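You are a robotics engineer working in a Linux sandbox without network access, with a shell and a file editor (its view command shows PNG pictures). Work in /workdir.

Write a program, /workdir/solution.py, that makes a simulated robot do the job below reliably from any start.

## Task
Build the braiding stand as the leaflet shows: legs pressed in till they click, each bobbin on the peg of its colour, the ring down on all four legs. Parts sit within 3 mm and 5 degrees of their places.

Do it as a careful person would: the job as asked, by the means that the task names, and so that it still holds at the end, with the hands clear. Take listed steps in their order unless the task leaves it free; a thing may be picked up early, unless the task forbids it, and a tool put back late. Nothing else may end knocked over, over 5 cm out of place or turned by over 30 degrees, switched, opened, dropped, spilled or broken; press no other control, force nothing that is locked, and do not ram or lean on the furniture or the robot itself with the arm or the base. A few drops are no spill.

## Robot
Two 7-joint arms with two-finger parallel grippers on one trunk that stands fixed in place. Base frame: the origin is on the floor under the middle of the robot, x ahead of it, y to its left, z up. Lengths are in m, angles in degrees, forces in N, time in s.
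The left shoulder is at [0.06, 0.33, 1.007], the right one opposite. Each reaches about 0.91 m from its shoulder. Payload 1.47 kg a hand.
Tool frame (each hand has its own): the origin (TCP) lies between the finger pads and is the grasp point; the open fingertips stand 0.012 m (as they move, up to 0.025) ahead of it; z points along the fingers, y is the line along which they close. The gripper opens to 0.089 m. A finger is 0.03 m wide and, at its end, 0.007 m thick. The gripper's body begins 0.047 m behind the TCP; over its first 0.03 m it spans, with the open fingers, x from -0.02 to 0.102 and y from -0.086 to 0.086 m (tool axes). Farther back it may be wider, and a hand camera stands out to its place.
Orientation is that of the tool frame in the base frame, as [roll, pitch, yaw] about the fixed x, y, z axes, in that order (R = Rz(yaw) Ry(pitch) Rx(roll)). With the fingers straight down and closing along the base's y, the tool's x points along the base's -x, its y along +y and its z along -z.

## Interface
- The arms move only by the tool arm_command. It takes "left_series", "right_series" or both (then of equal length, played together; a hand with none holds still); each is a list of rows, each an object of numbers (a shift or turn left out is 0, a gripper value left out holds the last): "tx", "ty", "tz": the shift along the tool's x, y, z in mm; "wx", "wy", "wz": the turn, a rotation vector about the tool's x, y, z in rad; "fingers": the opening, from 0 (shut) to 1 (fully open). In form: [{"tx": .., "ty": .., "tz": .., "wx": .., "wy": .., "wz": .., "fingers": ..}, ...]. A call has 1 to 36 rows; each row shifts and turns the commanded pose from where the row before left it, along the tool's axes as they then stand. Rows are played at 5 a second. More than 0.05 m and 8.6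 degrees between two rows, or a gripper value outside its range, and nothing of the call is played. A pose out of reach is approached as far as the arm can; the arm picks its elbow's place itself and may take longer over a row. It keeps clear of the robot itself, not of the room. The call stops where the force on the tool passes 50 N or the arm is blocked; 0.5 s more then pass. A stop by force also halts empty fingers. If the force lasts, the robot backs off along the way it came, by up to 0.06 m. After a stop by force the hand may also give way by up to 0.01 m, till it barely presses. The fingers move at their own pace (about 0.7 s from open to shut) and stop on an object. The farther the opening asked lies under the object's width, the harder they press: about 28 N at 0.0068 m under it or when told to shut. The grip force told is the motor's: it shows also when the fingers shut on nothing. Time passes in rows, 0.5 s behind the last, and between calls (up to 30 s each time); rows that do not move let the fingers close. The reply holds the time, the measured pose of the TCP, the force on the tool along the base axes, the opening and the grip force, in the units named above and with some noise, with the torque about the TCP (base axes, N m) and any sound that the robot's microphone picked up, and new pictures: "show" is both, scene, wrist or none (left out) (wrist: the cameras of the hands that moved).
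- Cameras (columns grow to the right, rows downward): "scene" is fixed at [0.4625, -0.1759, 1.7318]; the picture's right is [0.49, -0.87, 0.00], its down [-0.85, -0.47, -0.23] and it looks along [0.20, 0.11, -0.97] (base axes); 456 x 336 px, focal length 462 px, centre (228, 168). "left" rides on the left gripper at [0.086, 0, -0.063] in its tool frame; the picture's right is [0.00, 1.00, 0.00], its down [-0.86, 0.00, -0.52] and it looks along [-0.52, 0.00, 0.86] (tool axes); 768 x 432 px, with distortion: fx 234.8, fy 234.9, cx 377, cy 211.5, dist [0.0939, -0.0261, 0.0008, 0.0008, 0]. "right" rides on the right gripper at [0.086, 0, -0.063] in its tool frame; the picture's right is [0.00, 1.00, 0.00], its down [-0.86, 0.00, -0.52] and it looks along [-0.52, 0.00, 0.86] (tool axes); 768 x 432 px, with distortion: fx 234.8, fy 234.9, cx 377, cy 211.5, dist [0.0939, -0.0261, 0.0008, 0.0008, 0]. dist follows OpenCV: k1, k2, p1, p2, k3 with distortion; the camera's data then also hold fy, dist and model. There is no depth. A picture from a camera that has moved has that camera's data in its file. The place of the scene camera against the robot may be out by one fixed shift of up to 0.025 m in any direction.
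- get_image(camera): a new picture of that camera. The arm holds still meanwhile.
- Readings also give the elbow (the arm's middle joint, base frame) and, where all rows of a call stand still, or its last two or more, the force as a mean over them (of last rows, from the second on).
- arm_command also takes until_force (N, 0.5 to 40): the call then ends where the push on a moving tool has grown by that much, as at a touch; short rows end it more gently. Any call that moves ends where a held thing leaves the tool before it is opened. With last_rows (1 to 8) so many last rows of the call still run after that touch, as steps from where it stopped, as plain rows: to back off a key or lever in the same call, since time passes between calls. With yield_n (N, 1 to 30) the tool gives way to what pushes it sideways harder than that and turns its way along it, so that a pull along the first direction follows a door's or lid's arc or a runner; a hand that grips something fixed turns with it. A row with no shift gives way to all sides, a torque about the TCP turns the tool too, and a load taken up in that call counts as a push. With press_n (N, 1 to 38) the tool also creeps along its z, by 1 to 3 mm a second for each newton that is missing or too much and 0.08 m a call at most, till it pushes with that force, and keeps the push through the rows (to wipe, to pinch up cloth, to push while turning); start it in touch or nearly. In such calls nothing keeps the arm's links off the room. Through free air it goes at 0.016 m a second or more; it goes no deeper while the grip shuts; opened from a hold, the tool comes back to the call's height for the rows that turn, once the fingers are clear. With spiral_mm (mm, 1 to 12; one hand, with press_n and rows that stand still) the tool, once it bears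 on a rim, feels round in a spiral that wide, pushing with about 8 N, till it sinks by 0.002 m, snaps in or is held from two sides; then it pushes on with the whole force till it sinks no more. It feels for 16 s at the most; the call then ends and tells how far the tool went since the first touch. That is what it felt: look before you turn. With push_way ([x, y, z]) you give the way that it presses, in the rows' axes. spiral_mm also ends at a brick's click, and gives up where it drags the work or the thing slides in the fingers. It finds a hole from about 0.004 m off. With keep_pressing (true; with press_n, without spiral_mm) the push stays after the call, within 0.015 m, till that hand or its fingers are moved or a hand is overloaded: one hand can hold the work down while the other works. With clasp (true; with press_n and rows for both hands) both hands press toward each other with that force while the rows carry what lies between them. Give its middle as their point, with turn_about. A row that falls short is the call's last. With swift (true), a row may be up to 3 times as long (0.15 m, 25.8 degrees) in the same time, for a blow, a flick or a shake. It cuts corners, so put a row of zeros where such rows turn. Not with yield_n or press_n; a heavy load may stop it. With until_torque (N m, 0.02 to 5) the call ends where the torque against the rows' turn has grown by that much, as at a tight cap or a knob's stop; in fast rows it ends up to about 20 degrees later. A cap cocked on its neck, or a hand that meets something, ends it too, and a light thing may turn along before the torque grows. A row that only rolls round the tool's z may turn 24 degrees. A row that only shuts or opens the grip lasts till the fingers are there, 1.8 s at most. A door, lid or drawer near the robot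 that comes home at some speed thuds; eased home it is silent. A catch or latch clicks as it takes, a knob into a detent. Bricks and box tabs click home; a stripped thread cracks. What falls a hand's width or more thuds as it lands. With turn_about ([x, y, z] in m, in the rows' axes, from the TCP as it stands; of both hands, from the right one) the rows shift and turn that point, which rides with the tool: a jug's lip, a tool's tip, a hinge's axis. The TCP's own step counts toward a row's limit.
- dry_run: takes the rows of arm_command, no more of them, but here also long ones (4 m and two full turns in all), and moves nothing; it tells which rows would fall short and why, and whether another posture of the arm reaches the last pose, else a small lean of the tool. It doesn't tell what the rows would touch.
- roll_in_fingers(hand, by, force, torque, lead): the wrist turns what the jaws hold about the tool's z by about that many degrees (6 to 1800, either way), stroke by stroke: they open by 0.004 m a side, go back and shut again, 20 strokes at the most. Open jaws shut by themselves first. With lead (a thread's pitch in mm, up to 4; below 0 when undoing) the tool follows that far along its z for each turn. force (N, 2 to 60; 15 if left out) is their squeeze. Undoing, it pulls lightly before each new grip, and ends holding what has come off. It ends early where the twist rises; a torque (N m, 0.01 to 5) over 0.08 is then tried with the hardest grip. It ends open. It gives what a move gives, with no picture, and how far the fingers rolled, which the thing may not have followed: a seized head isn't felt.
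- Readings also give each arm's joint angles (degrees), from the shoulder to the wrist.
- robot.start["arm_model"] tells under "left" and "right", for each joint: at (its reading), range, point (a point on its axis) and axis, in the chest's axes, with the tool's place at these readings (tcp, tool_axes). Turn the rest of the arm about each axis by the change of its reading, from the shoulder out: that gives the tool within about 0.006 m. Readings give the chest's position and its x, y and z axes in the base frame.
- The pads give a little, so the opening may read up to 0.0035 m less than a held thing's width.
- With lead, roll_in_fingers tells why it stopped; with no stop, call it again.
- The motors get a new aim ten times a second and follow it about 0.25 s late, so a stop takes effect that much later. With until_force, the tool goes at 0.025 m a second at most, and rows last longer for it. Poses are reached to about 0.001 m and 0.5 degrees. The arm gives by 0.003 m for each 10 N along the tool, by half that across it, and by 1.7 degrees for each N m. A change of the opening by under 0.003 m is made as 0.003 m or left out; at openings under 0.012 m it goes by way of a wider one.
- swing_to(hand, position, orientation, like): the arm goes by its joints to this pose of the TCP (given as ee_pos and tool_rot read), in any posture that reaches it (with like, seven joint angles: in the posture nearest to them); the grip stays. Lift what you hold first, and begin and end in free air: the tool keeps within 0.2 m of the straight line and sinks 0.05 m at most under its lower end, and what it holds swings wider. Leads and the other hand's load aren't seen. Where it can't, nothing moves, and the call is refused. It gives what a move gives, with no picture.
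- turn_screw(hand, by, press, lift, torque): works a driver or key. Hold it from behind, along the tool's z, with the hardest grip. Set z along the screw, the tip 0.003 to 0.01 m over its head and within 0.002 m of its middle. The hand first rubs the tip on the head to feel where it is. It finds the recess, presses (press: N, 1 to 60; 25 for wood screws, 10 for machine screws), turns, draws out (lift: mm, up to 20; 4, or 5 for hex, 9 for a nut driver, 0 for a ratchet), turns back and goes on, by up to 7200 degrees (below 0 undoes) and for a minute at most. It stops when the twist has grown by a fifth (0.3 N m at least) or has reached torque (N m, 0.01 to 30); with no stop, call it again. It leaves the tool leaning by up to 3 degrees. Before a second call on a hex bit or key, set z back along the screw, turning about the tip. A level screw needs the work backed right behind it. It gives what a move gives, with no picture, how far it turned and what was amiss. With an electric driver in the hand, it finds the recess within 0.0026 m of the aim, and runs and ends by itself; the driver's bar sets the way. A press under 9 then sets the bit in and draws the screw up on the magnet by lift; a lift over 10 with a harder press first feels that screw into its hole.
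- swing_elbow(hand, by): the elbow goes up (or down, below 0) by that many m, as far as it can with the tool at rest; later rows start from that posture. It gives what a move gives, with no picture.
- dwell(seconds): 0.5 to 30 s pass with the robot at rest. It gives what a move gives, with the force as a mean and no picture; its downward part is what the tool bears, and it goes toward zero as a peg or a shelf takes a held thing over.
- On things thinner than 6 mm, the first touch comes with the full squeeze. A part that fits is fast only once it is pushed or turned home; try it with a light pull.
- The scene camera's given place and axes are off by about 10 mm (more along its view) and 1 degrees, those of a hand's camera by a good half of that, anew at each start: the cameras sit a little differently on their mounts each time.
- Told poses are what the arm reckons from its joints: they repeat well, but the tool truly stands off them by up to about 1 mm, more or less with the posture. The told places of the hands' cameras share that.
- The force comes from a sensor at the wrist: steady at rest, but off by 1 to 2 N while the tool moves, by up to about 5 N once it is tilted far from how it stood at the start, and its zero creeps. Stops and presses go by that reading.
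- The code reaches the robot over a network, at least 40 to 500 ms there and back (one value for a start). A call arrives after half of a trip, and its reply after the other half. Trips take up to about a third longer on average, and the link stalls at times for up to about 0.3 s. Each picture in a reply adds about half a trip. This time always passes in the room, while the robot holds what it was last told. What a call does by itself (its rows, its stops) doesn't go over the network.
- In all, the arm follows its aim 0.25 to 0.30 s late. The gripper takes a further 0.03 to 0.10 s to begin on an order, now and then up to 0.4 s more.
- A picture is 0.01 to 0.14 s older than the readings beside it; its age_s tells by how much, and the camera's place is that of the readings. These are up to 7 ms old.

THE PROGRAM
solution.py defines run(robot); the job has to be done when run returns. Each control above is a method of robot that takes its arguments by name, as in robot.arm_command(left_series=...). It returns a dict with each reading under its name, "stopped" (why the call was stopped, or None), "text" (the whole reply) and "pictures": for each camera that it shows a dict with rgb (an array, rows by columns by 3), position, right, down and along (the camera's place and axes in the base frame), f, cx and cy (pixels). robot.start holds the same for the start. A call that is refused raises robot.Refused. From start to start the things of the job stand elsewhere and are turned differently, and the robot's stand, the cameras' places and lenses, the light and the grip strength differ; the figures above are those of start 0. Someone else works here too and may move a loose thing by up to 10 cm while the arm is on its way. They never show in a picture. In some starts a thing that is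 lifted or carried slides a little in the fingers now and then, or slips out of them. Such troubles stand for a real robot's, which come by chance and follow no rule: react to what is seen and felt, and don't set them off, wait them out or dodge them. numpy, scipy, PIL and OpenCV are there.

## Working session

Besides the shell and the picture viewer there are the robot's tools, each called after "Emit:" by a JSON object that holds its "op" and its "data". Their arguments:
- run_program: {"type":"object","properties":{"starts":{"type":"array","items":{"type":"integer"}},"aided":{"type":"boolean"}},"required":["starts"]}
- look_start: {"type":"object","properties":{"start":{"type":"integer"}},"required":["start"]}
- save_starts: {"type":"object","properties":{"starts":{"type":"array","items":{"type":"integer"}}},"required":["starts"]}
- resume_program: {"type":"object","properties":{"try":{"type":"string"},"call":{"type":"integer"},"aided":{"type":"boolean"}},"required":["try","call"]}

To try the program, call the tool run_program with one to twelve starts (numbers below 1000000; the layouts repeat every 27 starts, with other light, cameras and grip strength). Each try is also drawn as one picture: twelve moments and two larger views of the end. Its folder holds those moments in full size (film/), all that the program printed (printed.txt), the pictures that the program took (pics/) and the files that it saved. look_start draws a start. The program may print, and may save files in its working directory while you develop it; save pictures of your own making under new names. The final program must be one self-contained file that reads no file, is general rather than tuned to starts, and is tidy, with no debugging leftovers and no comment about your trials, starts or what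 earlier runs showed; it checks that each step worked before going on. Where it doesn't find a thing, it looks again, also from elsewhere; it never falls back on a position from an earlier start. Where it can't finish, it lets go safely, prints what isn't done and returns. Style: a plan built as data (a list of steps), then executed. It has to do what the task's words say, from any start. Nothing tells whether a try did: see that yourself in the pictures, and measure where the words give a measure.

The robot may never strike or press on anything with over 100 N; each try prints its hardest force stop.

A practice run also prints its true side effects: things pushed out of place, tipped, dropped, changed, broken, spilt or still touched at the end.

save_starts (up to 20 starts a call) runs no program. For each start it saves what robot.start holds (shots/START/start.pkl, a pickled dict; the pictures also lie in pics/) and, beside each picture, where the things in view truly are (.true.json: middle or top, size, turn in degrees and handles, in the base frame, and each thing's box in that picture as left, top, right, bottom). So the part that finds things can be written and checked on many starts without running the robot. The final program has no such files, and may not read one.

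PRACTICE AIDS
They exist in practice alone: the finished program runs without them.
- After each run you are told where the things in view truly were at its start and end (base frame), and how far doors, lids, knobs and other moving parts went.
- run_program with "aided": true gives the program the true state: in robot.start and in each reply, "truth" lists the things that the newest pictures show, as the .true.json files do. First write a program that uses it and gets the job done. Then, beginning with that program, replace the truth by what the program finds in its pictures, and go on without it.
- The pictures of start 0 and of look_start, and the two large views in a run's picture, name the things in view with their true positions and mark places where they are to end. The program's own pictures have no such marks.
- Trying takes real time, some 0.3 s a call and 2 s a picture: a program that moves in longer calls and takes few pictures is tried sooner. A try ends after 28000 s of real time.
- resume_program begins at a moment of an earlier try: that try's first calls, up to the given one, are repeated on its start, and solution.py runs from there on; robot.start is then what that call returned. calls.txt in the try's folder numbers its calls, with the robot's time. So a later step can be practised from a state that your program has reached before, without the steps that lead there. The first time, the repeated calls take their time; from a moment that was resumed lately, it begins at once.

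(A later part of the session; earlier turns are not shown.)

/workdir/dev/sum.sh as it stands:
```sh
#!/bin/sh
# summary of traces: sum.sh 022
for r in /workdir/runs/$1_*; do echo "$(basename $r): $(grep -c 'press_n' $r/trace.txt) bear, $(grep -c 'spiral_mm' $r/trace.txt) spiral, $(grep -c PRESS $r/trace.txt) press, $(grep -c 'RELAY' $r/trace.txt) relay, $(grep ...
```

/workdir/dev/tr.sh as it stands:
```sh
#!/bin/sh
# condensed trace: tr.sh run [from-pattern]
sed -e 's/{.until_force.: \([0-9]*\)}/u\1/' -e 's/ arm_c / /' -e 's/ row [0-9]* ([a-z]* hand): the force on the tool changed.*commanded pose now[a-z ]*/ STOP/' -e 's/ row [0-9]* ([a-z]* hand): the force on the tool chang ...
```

```bash
cd /workdir && cat dev/mk.sh && wc -l src/*.py && cat src/f_build.py
```

```text
#!/bin/sh
cd /workdir; cat src/[a-z]_*.py > dev/sol.py
if [ "$1" = final ]; then cp dev/sol.py solution.py; else cat dev/sol.py dev/trace.py > solution.py; fi
python3 -c "import solution" && wc -l dev/sol.py
  345 src/a_shapes.py
  360 src/b_vision.py
  289 src/c_room.py
  308 src/d_plan.py
  114 src/e_arms.py
  540 src/f_build.py
 1956 total


# ----------------------------------------------------------------------------------- the job

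@dataclass(eq=False)
class Seat:
    """A place on the base: the part for it, its pose there, and how far it slides in."""
    name: str
    kind: str
    pose: np.ndarray
    depth: float
    colour: str = None


LEG_SEATS = [Seat(f'the leg by the {name} peg', 'leg', pose_of((*at, LEG_SEAT)), 0.0155)
             for name, at in zip(COLOURS, HOLES)]
BOBBIN_SEATS = [Seat(f'the {name} bobbin', 'bobbin', pose_of((*at, BOBBIN_SEAT)), 0.022, name)
                for name, at in PEGS.items()]
RING_SEATS = [Seat('the ring', 'ring', pose_of((0, 0, RING_SEAT)), 0.015)]

# Poses of the left hand, mirrored for the right one, as (x, y, z above the table, heading, tilt).
# PARK is in the base frame; the viewpoints are reckoned from the stand's base.
PARK = (0.46, 0.36, 0.28, -15, 35)
USUAL_JOINTS = (0, 0, 0, 110, 0, 40, 0)
WIDE_VIEWS = [(-0.04, 0.24, 0.23, -5, 25), (0, 0.29, 0.21, -65, 55)]
CLOSE_VIEWS = [(-0.03, 0.07, 0.18, -45, 25), (-0.14, 0.08, 0.2, 5, 52)]
SPARE_VIEWS = [(0.06, 0.1, 0.22, -20, 40), (0.02, 0.4, 0.23, 0, 35),
               (-0.17, 0.25, 0.21, 0, 22), (-0.15, 0, 0.2, -30, 20)]
SHOW = (-0.02, 0.05, 0.27, -10, 40)  # where a part is held up for the other hand to see
SIDE_VIEWS = [(0, 0.16, 0.31, -80, 62), (-0.1, 0.16, 0.31, -50, 62)]


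class Builder:
    """Carries out the steps of the plan."""

    def __init__(self, robot):
        self.robot, self.arms, self.room = robot, Arms(robot), Room()
        self.planner = Planner(self.room, self.arms.shoulders)
        self.cameras = {hand: Camera(np.eye(4)) for hand in HANDS}
        self.pictures = 0
        self.middle = WORK_AREA.mean(0)
        self.parked = set()
        self.holder, self.grip = None, None
        self.taken_at, self.misses = None, 0  # where the held part was taken, and how often it has not gone in
        self.clicked, self.felt, self.presses = set(), set(), {}  # seats whose parts were heard or felt to go home

    # ---- moving

    def pose_for(self, hand, spec, origin=(0, 0)):
        x, y, z, heading, tilt = spec
        side = 1 if hand == 'left' else -1
        pose = pose_of((origin[0] + x, origin[1] + side * y, self.room.table + z), aimed(side * heading, tilt))
        return self.planner.within_reach(hand, pose)

    def move(self, hand, poses, opening=None, **options):
        """Follows poses and makes sure that what the hand held is still in it."""
        stopped = self.arms.follow(hand, poses, opening, **options)
        self.check_hold()
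        return stopped

    def straight(self, hand, pose, step=0.02, **options):
        return self.move(hand, self.planner.line(hand, self.arms.aims[hand], pose, step), **options)

    def check_hold(self):
        thing, hand = self.room.held, self.holder
        if thing is None:
            return
        thing.pose = self.arms.pose(hand) @ inverse(self.grip.poses[0])
        if self.arms.opening(hand) < self.grip.widths[0] - 0.008:
            self.holder = self.grip = self.room.held = None
            self.room.lose(thing, self.pictures)
            raise Mishap(f'the {thing.name} has slipped out of the fingers')

    def path_to(self, hand, pose, opening=None):
        start, opening = self.arms.aims[hand], max(opening or 0, self.arms.opening(hand))
        if hand == self.holder:
            return self.planner.low_path(hand, start, pose, opening, self.grip.poses[0])
        return self.planner.path(hand, start, pose, opening)

    def unwind(self, hand, pose):
        """Lifts a hand and swings it to a place high above a pose, with the arm in its usual posture."""
        height = self.room.table + PARK[2]
        here, there = (self.planner.within_reach(hand, shifted(tool, max(height - tool[2, 3], 0) * UP))
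                       for tool in (self.arms.aims[hand], pose))
        if here[2, 3] > self.arms.pose(hand)[2, 3] + 0.01:
            self.straight(hand, here, 0.03)
        try:
            stopped = self.arms.swing(hand, there, USUAL_JOINTS)
        except Mishap:
            stopped = self.straight(hand, there, 0.03) or self.arms.swing(hand, there, USUAL_JOINTS)
        self.check_hold()
        if stopped:
            raise Mishap('the arm was stopped in its swing')

    def travel(self, hand, pose, opening=None, onward=()):
        """Goes over everything to a pose, or to a free place above it; False if that or the way on is out of reach."""
        self.parked.discard(hand)
        path = self.path_to(hand, pose, opening)
        if not self.arms.can_follow(hand, [*path, pose, *onward]):
            self.unwind(hand, pose)
            path = self.path_to(hand, pose, opening)
            if not self.arms.can_follow(hand, [*path, pose, *onward]):
                return False
        rise = [step for step in path if length(step[:2, 3] - self.arms.aims[hand][:2, 3]) < 0.002][:-1]
        if opening is not None and rise and self.move(hand, rise):
            raise Mishap('the hand was stopped as it rose')
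        if self.move(hand, path[len(rise):] if opening is not None else path, opening):
            raise Mishap('the hand was stopped on its way')
        if length(self.arms.pose(hand)[:3, 3] - path[-1][:3, 3]) > 0.005:
            self.unwind(hand, pose)
        return True

    def park(self, hand):
        """Takes a hand out of the way and gives its arm the usual posture."""
        if hand not in self.parked:
            self.unwind(hand, self.pose_for(hand, PARK))
            self.parked.add(hand)

    def make_way_for(self, hand):
        self.park(other_than(hand))

    def park_both(self):
        try:
            self.park('right')
        except Mishap:
            self.park('left')
        for hand in HANDS:
            self.park(hand)

    def come_down(self, hand, tool, lift, focus, opening=None):
        """Brings a hand to `lift` short of a pose, looking as it goes. Returns what the last look confirmed."""
        hover = shifted(tool, lift)
        self.make_way_for(hand)
        if not self.travel(hand, hover, opening, [tool]):
            self.planner.banned.append((hand, tool))
            raise Mishap('the arm does not reach there')
        if self.arms.pose(hand)[2, 3] > hover[2, 3] + 0.015:
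            before = self.positions(focus)
            self.look(hand, focus)
            if length(self.positions(focus) - before).max(initial=0) > 0.006:
                raise Mishap('things are not quite as they seemed')
        if length(self.arms.pose(hand)[:3, 3] - hover[:3, 3]) > 0.004 and self.straight(hand, hover, until_force=6):
            self.back_off(hand, tool, 'the hand touched something on its way down')
        return self.look(hand, focus)

    def positions(self, things):
        return np.reshape([thing.pose[:3, 3] for thing in [*things, self.room.held] if thing], (-1, 3))

    def retreat(self, hand):
        tool = self.arms.aims[hand]
        poses = [shifted(tool, way * way_in(tool)) for way in (0.006, 0.02, 0.045, 0.07)]
        self.move(hand, [self.planner.within_reach(hand, pose) for pose in poses])

    def back_off(self, hand, tool, trouble):
        """Gives up on a tool pose: draws the hand back, looks again and reports the mishap."""
        self.planner.banned.append((hand, tool))
        if self.holder:
            self.room.shaken, self.misses = True, self.misses + 1
        self.retreat(hand)
        self.look(hand)
        raise Mishap(trouble)

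    # ---- looking

    def snap(self, hand):
        picture = self.robot.get_image(camera=hand)['pictures'][hand]
        view = View(picture, self.cameras[hand], self.arms.pose(hand), self.arms.opening(hand), self.pictures)
        self.pictures += 1
        if hand == self.holder:
            self.room.fit_held(view, self.arms.pose(hand))
            self.grip.poses[0] = inverse(self.room.held.pose) @ self.arms.pose(hand)
        elif self.holder:
            view.moved_since = [copy(self.room.held)]
        return view

    def look(self, hand, focus=()):
        """Checks the things against a new picture; a mishap if one of `focus` has gone."""
        shaken = self.room.shaken
        confirmed = self.room.take_in(self.snap(hand), focus)
        if self.holder and self.room.shaken and not shaken:
            raise Mishap(f'the {self.room.held.name} has shifted in the fingers')
        for thing in focus:
            if thing.pose is None:
                raise Mishap(f'the {thing.name} is not where it was')
        return confirmed

    def visit(self, hand, spec):
        """Takes a hand to a viewpoint, and tells whether it can get there."""
        self.make_way_for(hand)
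        opening = None if hand == self.holder else self.arms.WIDEST
        return self.travel(hand, self.pose_for(hand, spec, self.middle), opening)

    def examine(self):
        """Holds a leg up for the other hand's camera, to measure how it sits in the fingers."""
        hand, other = self.holder, other_than(self.holder)
        self.make_way_for(hand)
        self.unwind(hand, self.pose_for(hand, SHOW, self.middle))
        views = [self.snap(other) for spec in SIDE_VIEWS if self.travel(other, self.pose_for(other, spec, self.middle))]
        self.room.fit_held_from_aside(views or [self.snap(other)], self.arms.pose(hand), self.arms.opening(hand))
        self.grip.poses[0] = inverse(self.room.held.pose) @ self.arms.pose(hand)
        self.make_way_for(hand)

    def survey(self):
        """Finds the base, calibrates both cameras on it, and then finds everything else."""
        room = self.room

        def sight_base(views):
            evidence = [Evidence(view, []) for view in views]
            pose = search(room.base.shape, evidence, room.table)
            return pose if pose is not None and agreement(room.base.shape, evidence, pose)[0] > 0.3 else None

        room.base.pose, room.table = None, TABLE_HEIGHT
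        self.cameras = {hand: Camera(np.eye(4)) for hand in HANDS}
        self.park_both()
        pose = sight_base([self.snap(hand) for hand in HANDS])
        if pose is not None:
            self.middle = pose[:2, 3]
        views = [self.snap(hand) for hand in HANDS[::-1] for spec in WIDE_VIEWS + CLOSE_VIEWS if self.visit(hand, spec)]
        room.base.pose = sight_base(views)
        if room.base.pose is None or not room.calibrate(views):
            raise Mishap('the views do not agree on the base')
        room.views, self.middle = views, room.base.pose[:2, 3]
        room.leaflet.pose = search_leaflet(views, room.base.pose[:3, 3])
        room.find_all(room.missing())

    def hunt(self, needed):
        """Looks for what is missing, from one viewpoint after another; a mishap if it is needed and not found."""
        room = self.room

        def lost():
            return [thing for thing in room.missing() if thing in needed or not (self.holder or thing.given_up)]

        if self.holder:
            stations = [(other_than(self.holder), None)] + [(self.holder, spec) for spec in WIDE_VIEWS + SPARE_VIEWS]
        else:
            hands = sorted(HANDS, key=lambda hand: hand in self.parked)
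            stations = [(hand, spec) for specs in (CLOSE_VIEWS + WIDE_VIEWS, SPARE_VIEWS)
                        for hand in hands for spec in specs]
        for hand, spec in [(None, None)] + stations:
            if hand and (spec is None or self.visit(hand, spec)):
                self.look(hand)
            room.find_all(lost())
            if not lost():
                return
        for thing in lost():
            thing.given_up = True
        if lost():
            raise Mishap(f'the {lost()[0].name} is not to be found')

    # ---- handling

    def choose(self, things, goal):
        """The best next move for any of some things, and that thing. Tool poses that have failed come last."""
        for _ in range(2):
            options = [(self.planner.next_move(thing, goal, self.holder, self.grip), thing) for thing in things]
            options = [(move, thing) for move, thing in options if move]
            if options:
                return min(options, key=lambda option: (option[1] in self.room.board.riders,
                                                        option[0].cost + (option[0].hand in self.parked)))
            self.planner.banned = []
        return None, None

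    def take(self, move, thing):
        """Picks a thing up, after a close look at it."""
        hand, grip = move.hand, inverse(thing.pose) @ move.take
        opening = self.planner.opening_for(thing, move.take, move.width)
        self.come_down(hand, move.take, 0.07 * way_in(move.take), [thing], opening)
        tool = thing.pose @ grip
        room = self.planner.room_for(tool[None], [move.width], opening - move.width, None, [thing])[0]
        if length(tool[:3, 3] - move.take[:3, 3]) > 0.008 or room < 0:
            raise Mishap(f'the {thing.name} lies otherwise than it seemed to')
        self.straight(hand, shifted(tool, 0.06 * way_in(tool)))
        self.straight(hand, tool, until_force=6)
        if length(self.arms.pose(hand)[:3, 3] - tool[:3, 3]) > 0.003:
            self.room.lose(thing, self.pictures)
            self.back_off(hand, move.take, f'the fingers were stopped on the way to the {thing.name}')
        self.arms.fingers(hand, 0)
        if abs(self.arms.opening(hand) - move.width) > (0.008 if thing.kind == 'ring' else 0.003):
            self.arms.fingers(hand, opening)
            self.room.lose(thing, self.pictures)
            self.back_off(hand, move.take, f'the fingers have missed the {thing.name}')
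        self.room.hold(thing)
        self.holder = hand
        self.grip = Grips(grip[None], np.array([self.arms.opening(hand)]), np.zeros(1))
        self.taken_at, self.misses = tool, 0
        self.move(hand, [shifted(self.arms.aims[hand], height * UP) for height in (0.003, 0.008, 0.016, 0.028, HOVER)])
        self.look(hand)

    def height_over(self, tool):
        return self.arms.pose(self.holder)[2, 3] - tool[2, 3]

    def slide_in(self, tool, depth):
        """Lowers the held part into its hole or onto its peg, feeling for it if it bears on the rim."""
        hand, entered = self.holder, min(depth - 0.004, 0.013)
        self.straight(hand, shifted(tool, (depth + 0.01) * UP), until_force=5)
        self.arms.sink(hand, depth + 0.07, 8)
        if 0.003 < self.height_over(tool) < depth + 0.006:
            self.arms.bear_down(hand, yield_n=1)
            if self.height_over(tool) > entered:
                self.arms.bear_down(hand, spiral_mm=4)
            self.arms.sink(hand, depth + 0.015, 4)
        self.check_hold()
        if self.height_over(tool) > entered:
            self.back_off(hand, tool, f'the {self.room.held.name} has not gone in')

    def put(self, move, seat):
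        """Brings the held thing to the end of a move and lets go of it."""
        room, hand, thing = self.room, self.holder, self.room.held
        anchor = room.base if move.final else room.rest if thing.kind == 'ring' else room.board
        place = inverse(anchor.pose) @ move.put @ inverse(self.grip.poses[0])
        focus = [room.base] * move.final
        if self.come_down(hand, move.put, HOVER * UP, focus) != focus:
            self.room.take_in(self.snap(other_than(hand)), [])
        if anchor.pose is None:
            raise Mishap(f'the {anchor.name} is not where it was')
        tool = anchor.pose @ place @ self.grip.poses[0]
        change = gap(move.put, tool)
        if length(change[:3]) > 0.008 or length(change[3:]) > 0.08:
            return
        if move.final or (thing.kind == 'leg' and tilt_of(move.pose) < 1):
            clicks = self.arms.clicks
            self.slide_in(tool, seat.depth if seat else LEG_SEATS[0].depth)
            if move.final and thing.kind == 'leg' and self.arms.clicks == clicks:
                self.arms.push(hand, 28, min(tool[2, 3], self.arms.pose(hand)[2, 3]) - 0.003)
            elif move.final and self.height_over(tool) > 0.002:
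                self.arms.sink(hand, seat.depth + 0.025, 16)
            if move.final and self.arms.clicks > clicks:
                self.clicked.add(seat)
        else:
            self.straight(hand, shifted(tool, 0.012 * UP), until_force=5)
            self.straight(hand, shifted(tool, -0.03 * UP), step=0.002, until_force=3)
        height = max(self.height_over(tool), 0)
        if move.final and height < 0.0015:
            self.felt.add(seat)
        self.let_go()
        thing.pose = shifted(anchor.pose @ place, height * UP * move.final)
        if move.final:
            room.ride(thing, thing.pose, seat.pose)
        self.look_back(hand, thing)

    def put_back(self):
        """Sets the held thing down where it was taken from."""
        hand, thing = self.holder, self.room.held
        self.come_down(hand, self.taken_at, HOVER * UP, [])
        self.straight(hand, shifted(self.taken_at, -0.002 * UP), step=0.003, until_force=4)
        self.let_go()
        self.room.lose(thing, self.pictures)

    def carry_on(self, seat):
        """Takes the held thing toward a seat, or else to a place from where it can be taken anew."""
        if self.room.shaken and self.room.held.kind == 'leg':
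            self.examine()
        fits = seat is not None and self.room.held in self.parts_for(seat) and self.misses < 2
        move, _ = self.choose([self.room.held], self.room.base.pose @ seat.pose if fits else None)
        if move is None or self.misses > 3:
            self.put_back()
        else:
            self.put(move, seat)

    def look_back(self, hand, thing):
        """Looks at a part that has just been handled, and makes sure of the base, which may have slid."""
        focus = [self.room.base] * (thing in self.room.base.riders) + [thing]
        for spec in [None] + CLOSE_VIEWS + WIDE_VIEWS:
            if (spec is None or self.visit(hand, spec)) and focus[0] in self.look(hand, focus) + [thing]:
                return

    def let_go(self):
        hand, thing = self.holder, self.room.held
        opening = self.grip.widths[0] + SLACK[thing.kind]
        self.holder = self.grip = self.room.held = None
        thing.since = self.pictures
        self.arms.fingers(hand, opening)
        self.retreat(hand)

    def press(self, thing, seat):
        """Presses a part home with the tips of the shut fingers."""
        points = [thing.pose[:3, 3] + thing.shape.hull[0].half[2] * UP]
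        if thing.kind == 'ring':
            points = placed(thing.pose, 0.055 * yawed([0, 90, 180, 270])[:, :, 0]) + RING_FACE * UP
            points = points[np.argsort(-points[:, 2])]
        for point in points:
            found = self.planner.press(thing, point, self.parked)
            if found is None:
                self.planner.banned = []
                raise Mishap(f'there is no room to press the {thing.name} home')
            hand, tool = found
            offset = tool[:3, 3] - thing.pose[:3, 3]
            self.come_down(hand, tool, 0.03 * UP, [self.room.base, thing], 0)
            tool = pose_of(thing.pose[:3, 3] + offset, tool[:3, :3])
            self.straight(hand, shifted(tool, 0.01 * UP))
            if not self.straight(hand, shifted(tool, -(self.misfit(thing, seat)[1] + 0.01) * UP), 0.003, until_force=4):
                self.back_off(hand, tool, f'the fingertips have missed the {thing.name}')
            clicks = self.arms.clicks
            if thing.kind == 'leg':
                self.arms.push(hand, 36, self.arms.pose(hand)[2, 3] - seat.depth)
            else:
                self.arms.sink(hand, seat.depth + 0.025, 16)
            if self.arms.clicks > clicks:
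                self.clicked.add(seat)
            self.retreat(hand)
        self.presses[seat] = self.presses.get(seat, 0) + 1
        thing.since = self.pictures
        self.room.ride(thing, shifted(levelled(thing.pose), -self.misfit(thing, seat)[1] * UP), seat.pose)
        self.look_back(hand, thing)

    # ---- judging

    def parts_for(self, seat):
        return {'leg': self.room.legs, 'ring': [self.room.ring]}.get(seat.kind) or [self.room.bobbins[seat.colour]]

    def misfit(self, thing, seat):
        """How far a thing is from a seat: sideways, upward, and in degrees."""
        local = inverse(self.room.base.pose @ seat.pose) @ thing.pose
        twist = abs((yaw_of(local) + 45) % 90 - 45) if seat.kind == 'ring' else 0
        return length(local[:2, 3]), local[2, 3], max(tilt_of(local), twist)

    def occupant(self, seat):
        """The part that has gone into a seat, if not yet all the way."""
        for thing in self.parts_for(seat):
            if thing in self.room.known():
                aside, above, degrees = self.misfit(thing, seat)
                if aside < 0.005 and above < seat.depth - 0.003 and degrees < 8:
                    return thing
        return None

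    def is_home(self, seat):
        thing = self.occupant(seat)
        if thing is None:
            return False
        _, above, degrees = self.misfit(thing, seat)
        presses = self.presses.get(seat, 0)
        down = above < (0.003 if presses or seat in self.felt else 0.002) and degrees < 5
        return seat in self.clicked or (down and (seat.kind != 'leg' or presses >= 2))

    # ---- the steps

    def fill(self, seat):
        """Gets the right part into a seat, all the way."""
        room = self.room
        for _ in range(10):
            parts = self.parts_for(seat)
            self.hunt([room.base] + parts * (not self.holder))
            if self.holder:
                self.carry_on(seat)
            elif self.is_home(seat):
                self.planner.banned = []
                room.ride(self.occupant(seat), self.occupant(seat).pose, seat.pose)
                return
            elif self.occupant(seat):
                if self.presses.get(seat, 0) >= 3:
                    break
                self.press(self.occupant(seat), seat)
            else:
                taken = [self.occupant(other) for other in LEG_SEATS]
                self.clicked.discard(seat)
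                self.felt.discard(seat)
                free = [part for part in parts if part not in taken]
                move, thing = self.choose(free, room.base.pose @ seat.pose)
                if move is None:
                    for part in free:
                        room.lose(part, self.pictures)
                    raise Mishap(f'there is no way to bring the {free[0].name} to its place')
                self.take(move, thing)
        raise Mishap(f'{seat.name} is not home')

    def inspect(self, seats):
        """Measures the seated parts from several sides and sets right what is not home."""
        for _ in range(3):
            for seat in seats:
                self.fill(seat)
            parts, seen = {seat: self.occupant(seat) for seat in seats if self.occupant(seat)}, []
            for hand in sorted(HANDS, key=lambda hand: hand in self.parked):
                for spec in (CLOSE_VIEWS[1], WIDE_VIEWS[1]):
                    if self.visit(hand, spec):
                        seen += self.look(hand, [self.room.base, *parts.values()])
            for seat, part in parts.items():
                if part not in seen and seat not in self.clicked:
                    self.room.lose(part, self.pictures - 4)
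            if all(self.is_home(seat) for seat in seats):
                return
        raise Mishap('not every part is home')

    def set_down(self):
        """Brings what is held to a resting place."""
        for _ in range(3):
            if self.holder:
                self.carry_on(None)

    def lower_and_let_go(self):
        """Lowers what is still held till it touches something, and lets go of it there."""
        if self.holder:
            here = self.arms.pose(self.holder)
            self.arms.follow(self.holder, self.planner.line(self.holder, here, shifted(here, -0.3 * UP)), until_force=4)
            self.let_go()


@dataclass
class Step:
    title: str
    action: callable
    arguments: tuple = ()
    tries: int = 10


PLAN = [
    Step('find the parts', Builder.survey, tries=3),
    *(Step(f'press in {seat.name}', Builder.fill, (seat,)) for seat in LEG_SEATS),
    *(Step(f'put {seat.name} on its peg', Builder.fill, (seat,)) for seat in BOBBIN_SEATS),
    Step('check the legs and the bobbins', Builder.inspect, (LEG_SEATS + BOBBIN_SEATS,)),
    *(Step(f'put {seat.name} down on the legs', Builder.fill, (seat,)) for seat in RING_SEATS),
    Step('check the whole stand', Builder.inspect, (LEG_SEATS + BOBBIN_SEATS + RING_SEATS,)),
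    Step('take the hands away', Builder.park_both),
]
CLEARING_UP = [
    Step('set down what is held', Builder.set_down, tries=3),
    Step('let go', Builder.lower_and_let_go, tries=1),
    Step('take the hands away', Builder.park_both, tries=3),
]


def attempt(builder, step):
    """Carries out a step, again after a mishap; True if it has been done."""
    for _ in range(step.tries):
        try:
            step.action(builder, *step.arguments)
            return True
        except Exception as trouble:  # whatever it was, a step begins with a look at how things stand
            print(f'{step.title}: {trouble}.')
    return False


def run(robot):
    builder = Builder(robot)
    for number, step in enumerate(PLAN):
        if not attempt(builder, step):
            for last_step in CLEARING_UP:
                attempt(builder, last_step)
            print('Not done: ' + '; '.join(left.title for left in PLAN[number:]) + '.')
            return
    print('The stand is built.')
```

```bash
cd /workdir && dev/tr.sh 032_start67 | awk '/== put the green/,/== put the blue/' | head -120; dev/sum.sh 032
```

```text
== put the green bobbin on its peg
 CHOOSE green bobbin right cost 14.2 final [.7464 .0887 .7787|-54.9 14.6 23.1] [.7335 -.1268 .7944|45.0 40.0 0.1] .0356
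138 244s l 6 [.6169 -.0127 1.0200|-26.8 40.9 0.1] o29.5 F [0.2 -0.2 0.3]
139 246s swing l 0 [.4594 .3599 1.0195|-14.8 35.3 -0.3] o29.5 F [0. -0.3 0.4] J [-10 -37 1 153 27 33 -42] 
141 251s r 18 [.7220 .0675 1.0191|-55.0 14.6 23.0] o43.2 F [1.2 -0.4 -0.2] J [21 53 34 42 -45 68 99] 
 look 30 green bobbin err[-0.2 0.1 1.1] t33.9/33
143 260s r 10 u6 [.7267 .0709 .8423|-54.9 14.6 23.0] o43.2 F [1.1 -0.1 -0.3]
 look 31 green bobbin err[-0.2 0.1 1.1] t34.2/33
 MISHAP the green bobbin lies otherwise than it seemed to
 CHOOSE green bobbin right cost 13.5 final [.7481 .0856 .7802|-52.5 4.0 23.5] [.7373 -.1264 .7963|60.0 30.0 0.1] .0356
146 267s r 3 [.7269 .0681 .8441|-52.3 4.1 23.2] o43.2 F [0.9 -0.2 -0.2]
 look 32 green bobbin err[-0.3 -0.1 1. ] t34.1/33
148 270s r 2 [.7297 .0729 .8360|-56.1 3.1 22.4] o43.2 F [0.9 0.1 0.1]
149 273s r 5 u6 [.7445 .0839 .7803|-56.0 3.1 22.3] o43.2 F [1.2 -0.1 0.6]
150 275s r 5 [.7235 .0682 .8454|-56.0 3.1 22.3] o43.2 F [0.9 0. 0. ]
 look 33 
 MISHAP the fingers were stopped on the way to the green bobbin
 find 1 green bobbin LOST
153 277s r 4 [.7233 .0687 .9198|-56.0 3.1 22.3] o43.2 F [1.1 -0.1 0.1]
154 283s r 22 [.6330 -.1211 .9205|45.1 25.0 -0.2] o88.9 F [0.9 0.1 0.4] J [-46 42 73 110 -47 39 1] 
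 look 34 
 find 2 green bobbin LOST
157 285s r 2 [.6323 -.1211 .9397|45.0 24.7 0.1] o88.9 F [0.5 -0.1 0.1]
158 288s r 13 [.5221 -.1316 .9404|-4.6 52.0 -0.2] o88.9 F [1.7 -0.4 -1. ] J [-40 -15 63 140 -88 11 116] 
 look 35 
 find 3 green bobbin err[-1.4 -1.5 1.8] t33.4/33
 CHOOSE green bobbin left cost 14.8 RELAY [.7512 .0865 .7815|-81.6 17.3 8.6] [.6505 .2059 .8025|0.0 50.0 0.0] .0356
160 294s r 4 [.5223 -.1312 1.0194|-4.7 51.9 -0.2] o88.9 F [1.4 -0.5 -1. ]
161 297s swing r 0 [.4596 -.3602 1.0200|15.0 35.1 -0.1] o88.9 F [1.3 -0.3 0.1] J [-10 -36 1 153 26 33 -42] 
163 301s l 15 [.7415 .0844 1.0194|-81.3 17.2 8.4] o52.6 F [-0.2 -0.2 1. ] J [10 43 11 51 3 69 -63] 
 look 36 green bobbin err[-0.9 -1.3 1.4] t33.3/33
165 309s l 10 u6 [.7405 .0850 .8500|-81.3 17.2 8.4] o52.6 F [-0.1 -0.5 0.9]
 look 37 green bobbin err[-0.2 -1.4 0.1] t30.4/33
167 312s l 2 [.7465 .0870 .8385|-84.4 20.1 6.8] o52.6 F [0. -0.5 0.6]
168 315s l 4 u6 [.7527 .0878 .7796|-84.4 20.2 6.8] o52.6 F [-0.4 -0.4 0.4]
169 316s l 1 [.7526 .0877 .7798|-84.4 20.2 6.8] o36.0 F [-0.4 -0.4 0.5]
170 318s l 6 [.7525 .0877 .8295|-84.4 20.1 6.8] o36.0 F [0. -0.2 0. ]
 held 38 False green bobbin err[-0.5 -2. -0.1] t30.4/33 chg [0.1 -0.8 0. 0. 0. 0. ]
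 look 38 
 CHOOSE green bobbin left cost 12.2 RELAY [.7525 .0877 .8295|-84.4 20.1 6.8] [.6498 .2051 .8021|4.5 50.0 0.0] 0.036
173 327s l 19 [.6500 .2058 .8524|3.9 50.1 0.4] o36.0 F [0.2 -0.1 0. ] J [10 30 17 124 54 -36 -35] 
 held 39 False green bobbin err[0.1 -0.5 0.1] t0.3/3 chg [-0.8 -0.1 0. -0. 0. 0. ]
 look 39 
175 330s l 3 u5 [.6503 .2053 .8137|3.9 50.0 0.4] o36.0 F [0.1 0. 0.2]
176 332s l 22 u3 [.6516 .2056 .8035|3.9 50.1 0.4] o36.0 F [0.2 -0.3 0.4] J STOP
177 333s l 1 [.6513 .2054 .8035|4.4 50.0 0.0] o42.8 F [0. -0.3 0.3]
178 335s l 5 [.6514 .2051 .8729|4.4 50.0 0.0] o42.8 F [0.1 -0.2 0.2]
 look 40 green bobbin err[-0.3 -0.3 -0.2] t0.0/0
 CHOOSE green bobbin right cost 3.5 final [.6522 .1992 .8065|45.0 50.0 0.0] [.7375 -.1261 .7996|59.9 50.0 0.1] .0356
180 338s l 6 [.6512 .2060 1.0198|4.4 50.1 -0.0] o42.8 F [-0.1 -0.2 0.6]
181 341s swing l 0 [.4595 .3604 1.0196|-14.9 35.1 -0.3] o42.8 F [0. -0.5 0.4] J [-10 -36 1 153 26 33 -42] 
183 346s r 21 [.6523 .1994 1.0194|45.1 50.1 -0.4] o52.9 F [1. -0.8 0.1] J [26 38 19 80 -23 13 11] 
 look 41 green bobbin err[-0.4 -0.4 -0.2] t0.0/0
185 353s r 9 u6 [.6527 .1991 .8761|45.1 50.1 -0.4] o52.9 F [1.2 -0.6 0.1]
 look 42 green bobbin err[-0.3 -0.6 -0.2] t0.0/0
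187 355s r 2 [.6522 .1991 .8658|45.2 49.7 0.1] o52.9 F [1.1 -0.6 -0.4]
188 358s r 4 u6 [.6527 .1987 .8068|45.2 49.7 0.1] o52.9 F [1. -0.8 0. ]
189 359s r 1 [.6526 .1983 .8071|45.2 50.1 -0.3] o35.6 F [0.7 -0.8 -0.2]
190 361s r 6 [.6524 .1990 .8566|45.2 50.1 -0.3] o35.6 F [0.8 -0.5 -0.4]
 held 43 False green bobbin err[-0.2 -0.6 0.9] t0.2/0 chg [0.8 -0. 0. -0. -0. -0. ]
 look 43 
 CHOOSE green bobbin right cost 1.1 final [.6524 .1990 .8566|45.2 50.1 -0.3] [.7367 -.1263 .7996|59.9 50.0 0.1] .0356
193 370s r 35 [.7367 -.1267 .8793|59.8 50.2 0.4] o35.6 F [0.8 -0.5 -0.2] J [-40 65 65 96 -29 20 -44] 
 held 44 False green bobbin err[-0.1 -0.6 0.6] t0.3/0 chg [-0.2 -0.1 0. -0. -0. -0. ]
 look 44 base err[-0. 0.2 0.4] t0.0/0 y-0.1
195 373s r 3 u6 [.7369 -.1271 .8490|59.8 50.2 0.4] o35.6 F [0.5 -0.4 -0.1]
 held 45 False green bobbin err[0.2 -0.8 0.3] t0.3/0 chg [0.1 0.2 0. -0. -0. -0. ]
 look 45 base err[0.2 0.2 0.7] t0.0/0 y-0.1
 slide_in [.7371 -.1267 .8003|59.9 50.0 0.1]
197 375s r 2 u5 [.7374 -.1271 .8316|59.7 50.0 0.1] o35.6 F [0.9 -0.3 0. ]
198 379s r 31 u8 [.7377 -.1267 .8002|59.8 50.3 -0.1] o35.6 F [0.9 -0.2 0.5] J STOP
199 380s r 1 [.7377 -.1267 .8001|59.8 50.3 -0.1] o42.5 F [0.6 -0.3 0.1]
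200 381s r 5 [.7377 -.1268 .8696|59.8 50.2 -0.1] o42.5 F [0.5 -0.6 0.2]
 look 46 base err[0.1 0.2 0.7] t0.0/0 y-0.1; green bobbin err[-0.7 -0.5 0.1] t0.0/0
== put the blue bobbin on its peg
032_start63: 3 bear, 0 spiral, 0 press, 0 relay, 0 lost, real 665.
032_start64: 1 bear, 0 spiral, 0 press, 0 relay, 0 lost, real 675.
032_start65: 5 bear, 1 spiral, 0 press, 0 relay, 0 lost, real 614.
032_start66: 2 bear, 0 spiral, 0 press, 2 relay, 0 lost, real 721.
032_start67: 5 bear, 0 spiral, 0 press, 2 relay, 0 lost, real 738.
032_start68: 5 bear, 0 spiral, 0 press, 0 relay, 0 lost, real 672.
032_start69: 4 bear, 0 spiral, 0 press, 2 relay, 0 lost, real 756.
032_start82: 1 bear, 0 spiral, 0 press, 0 relay, 1 lost, real 623.
```

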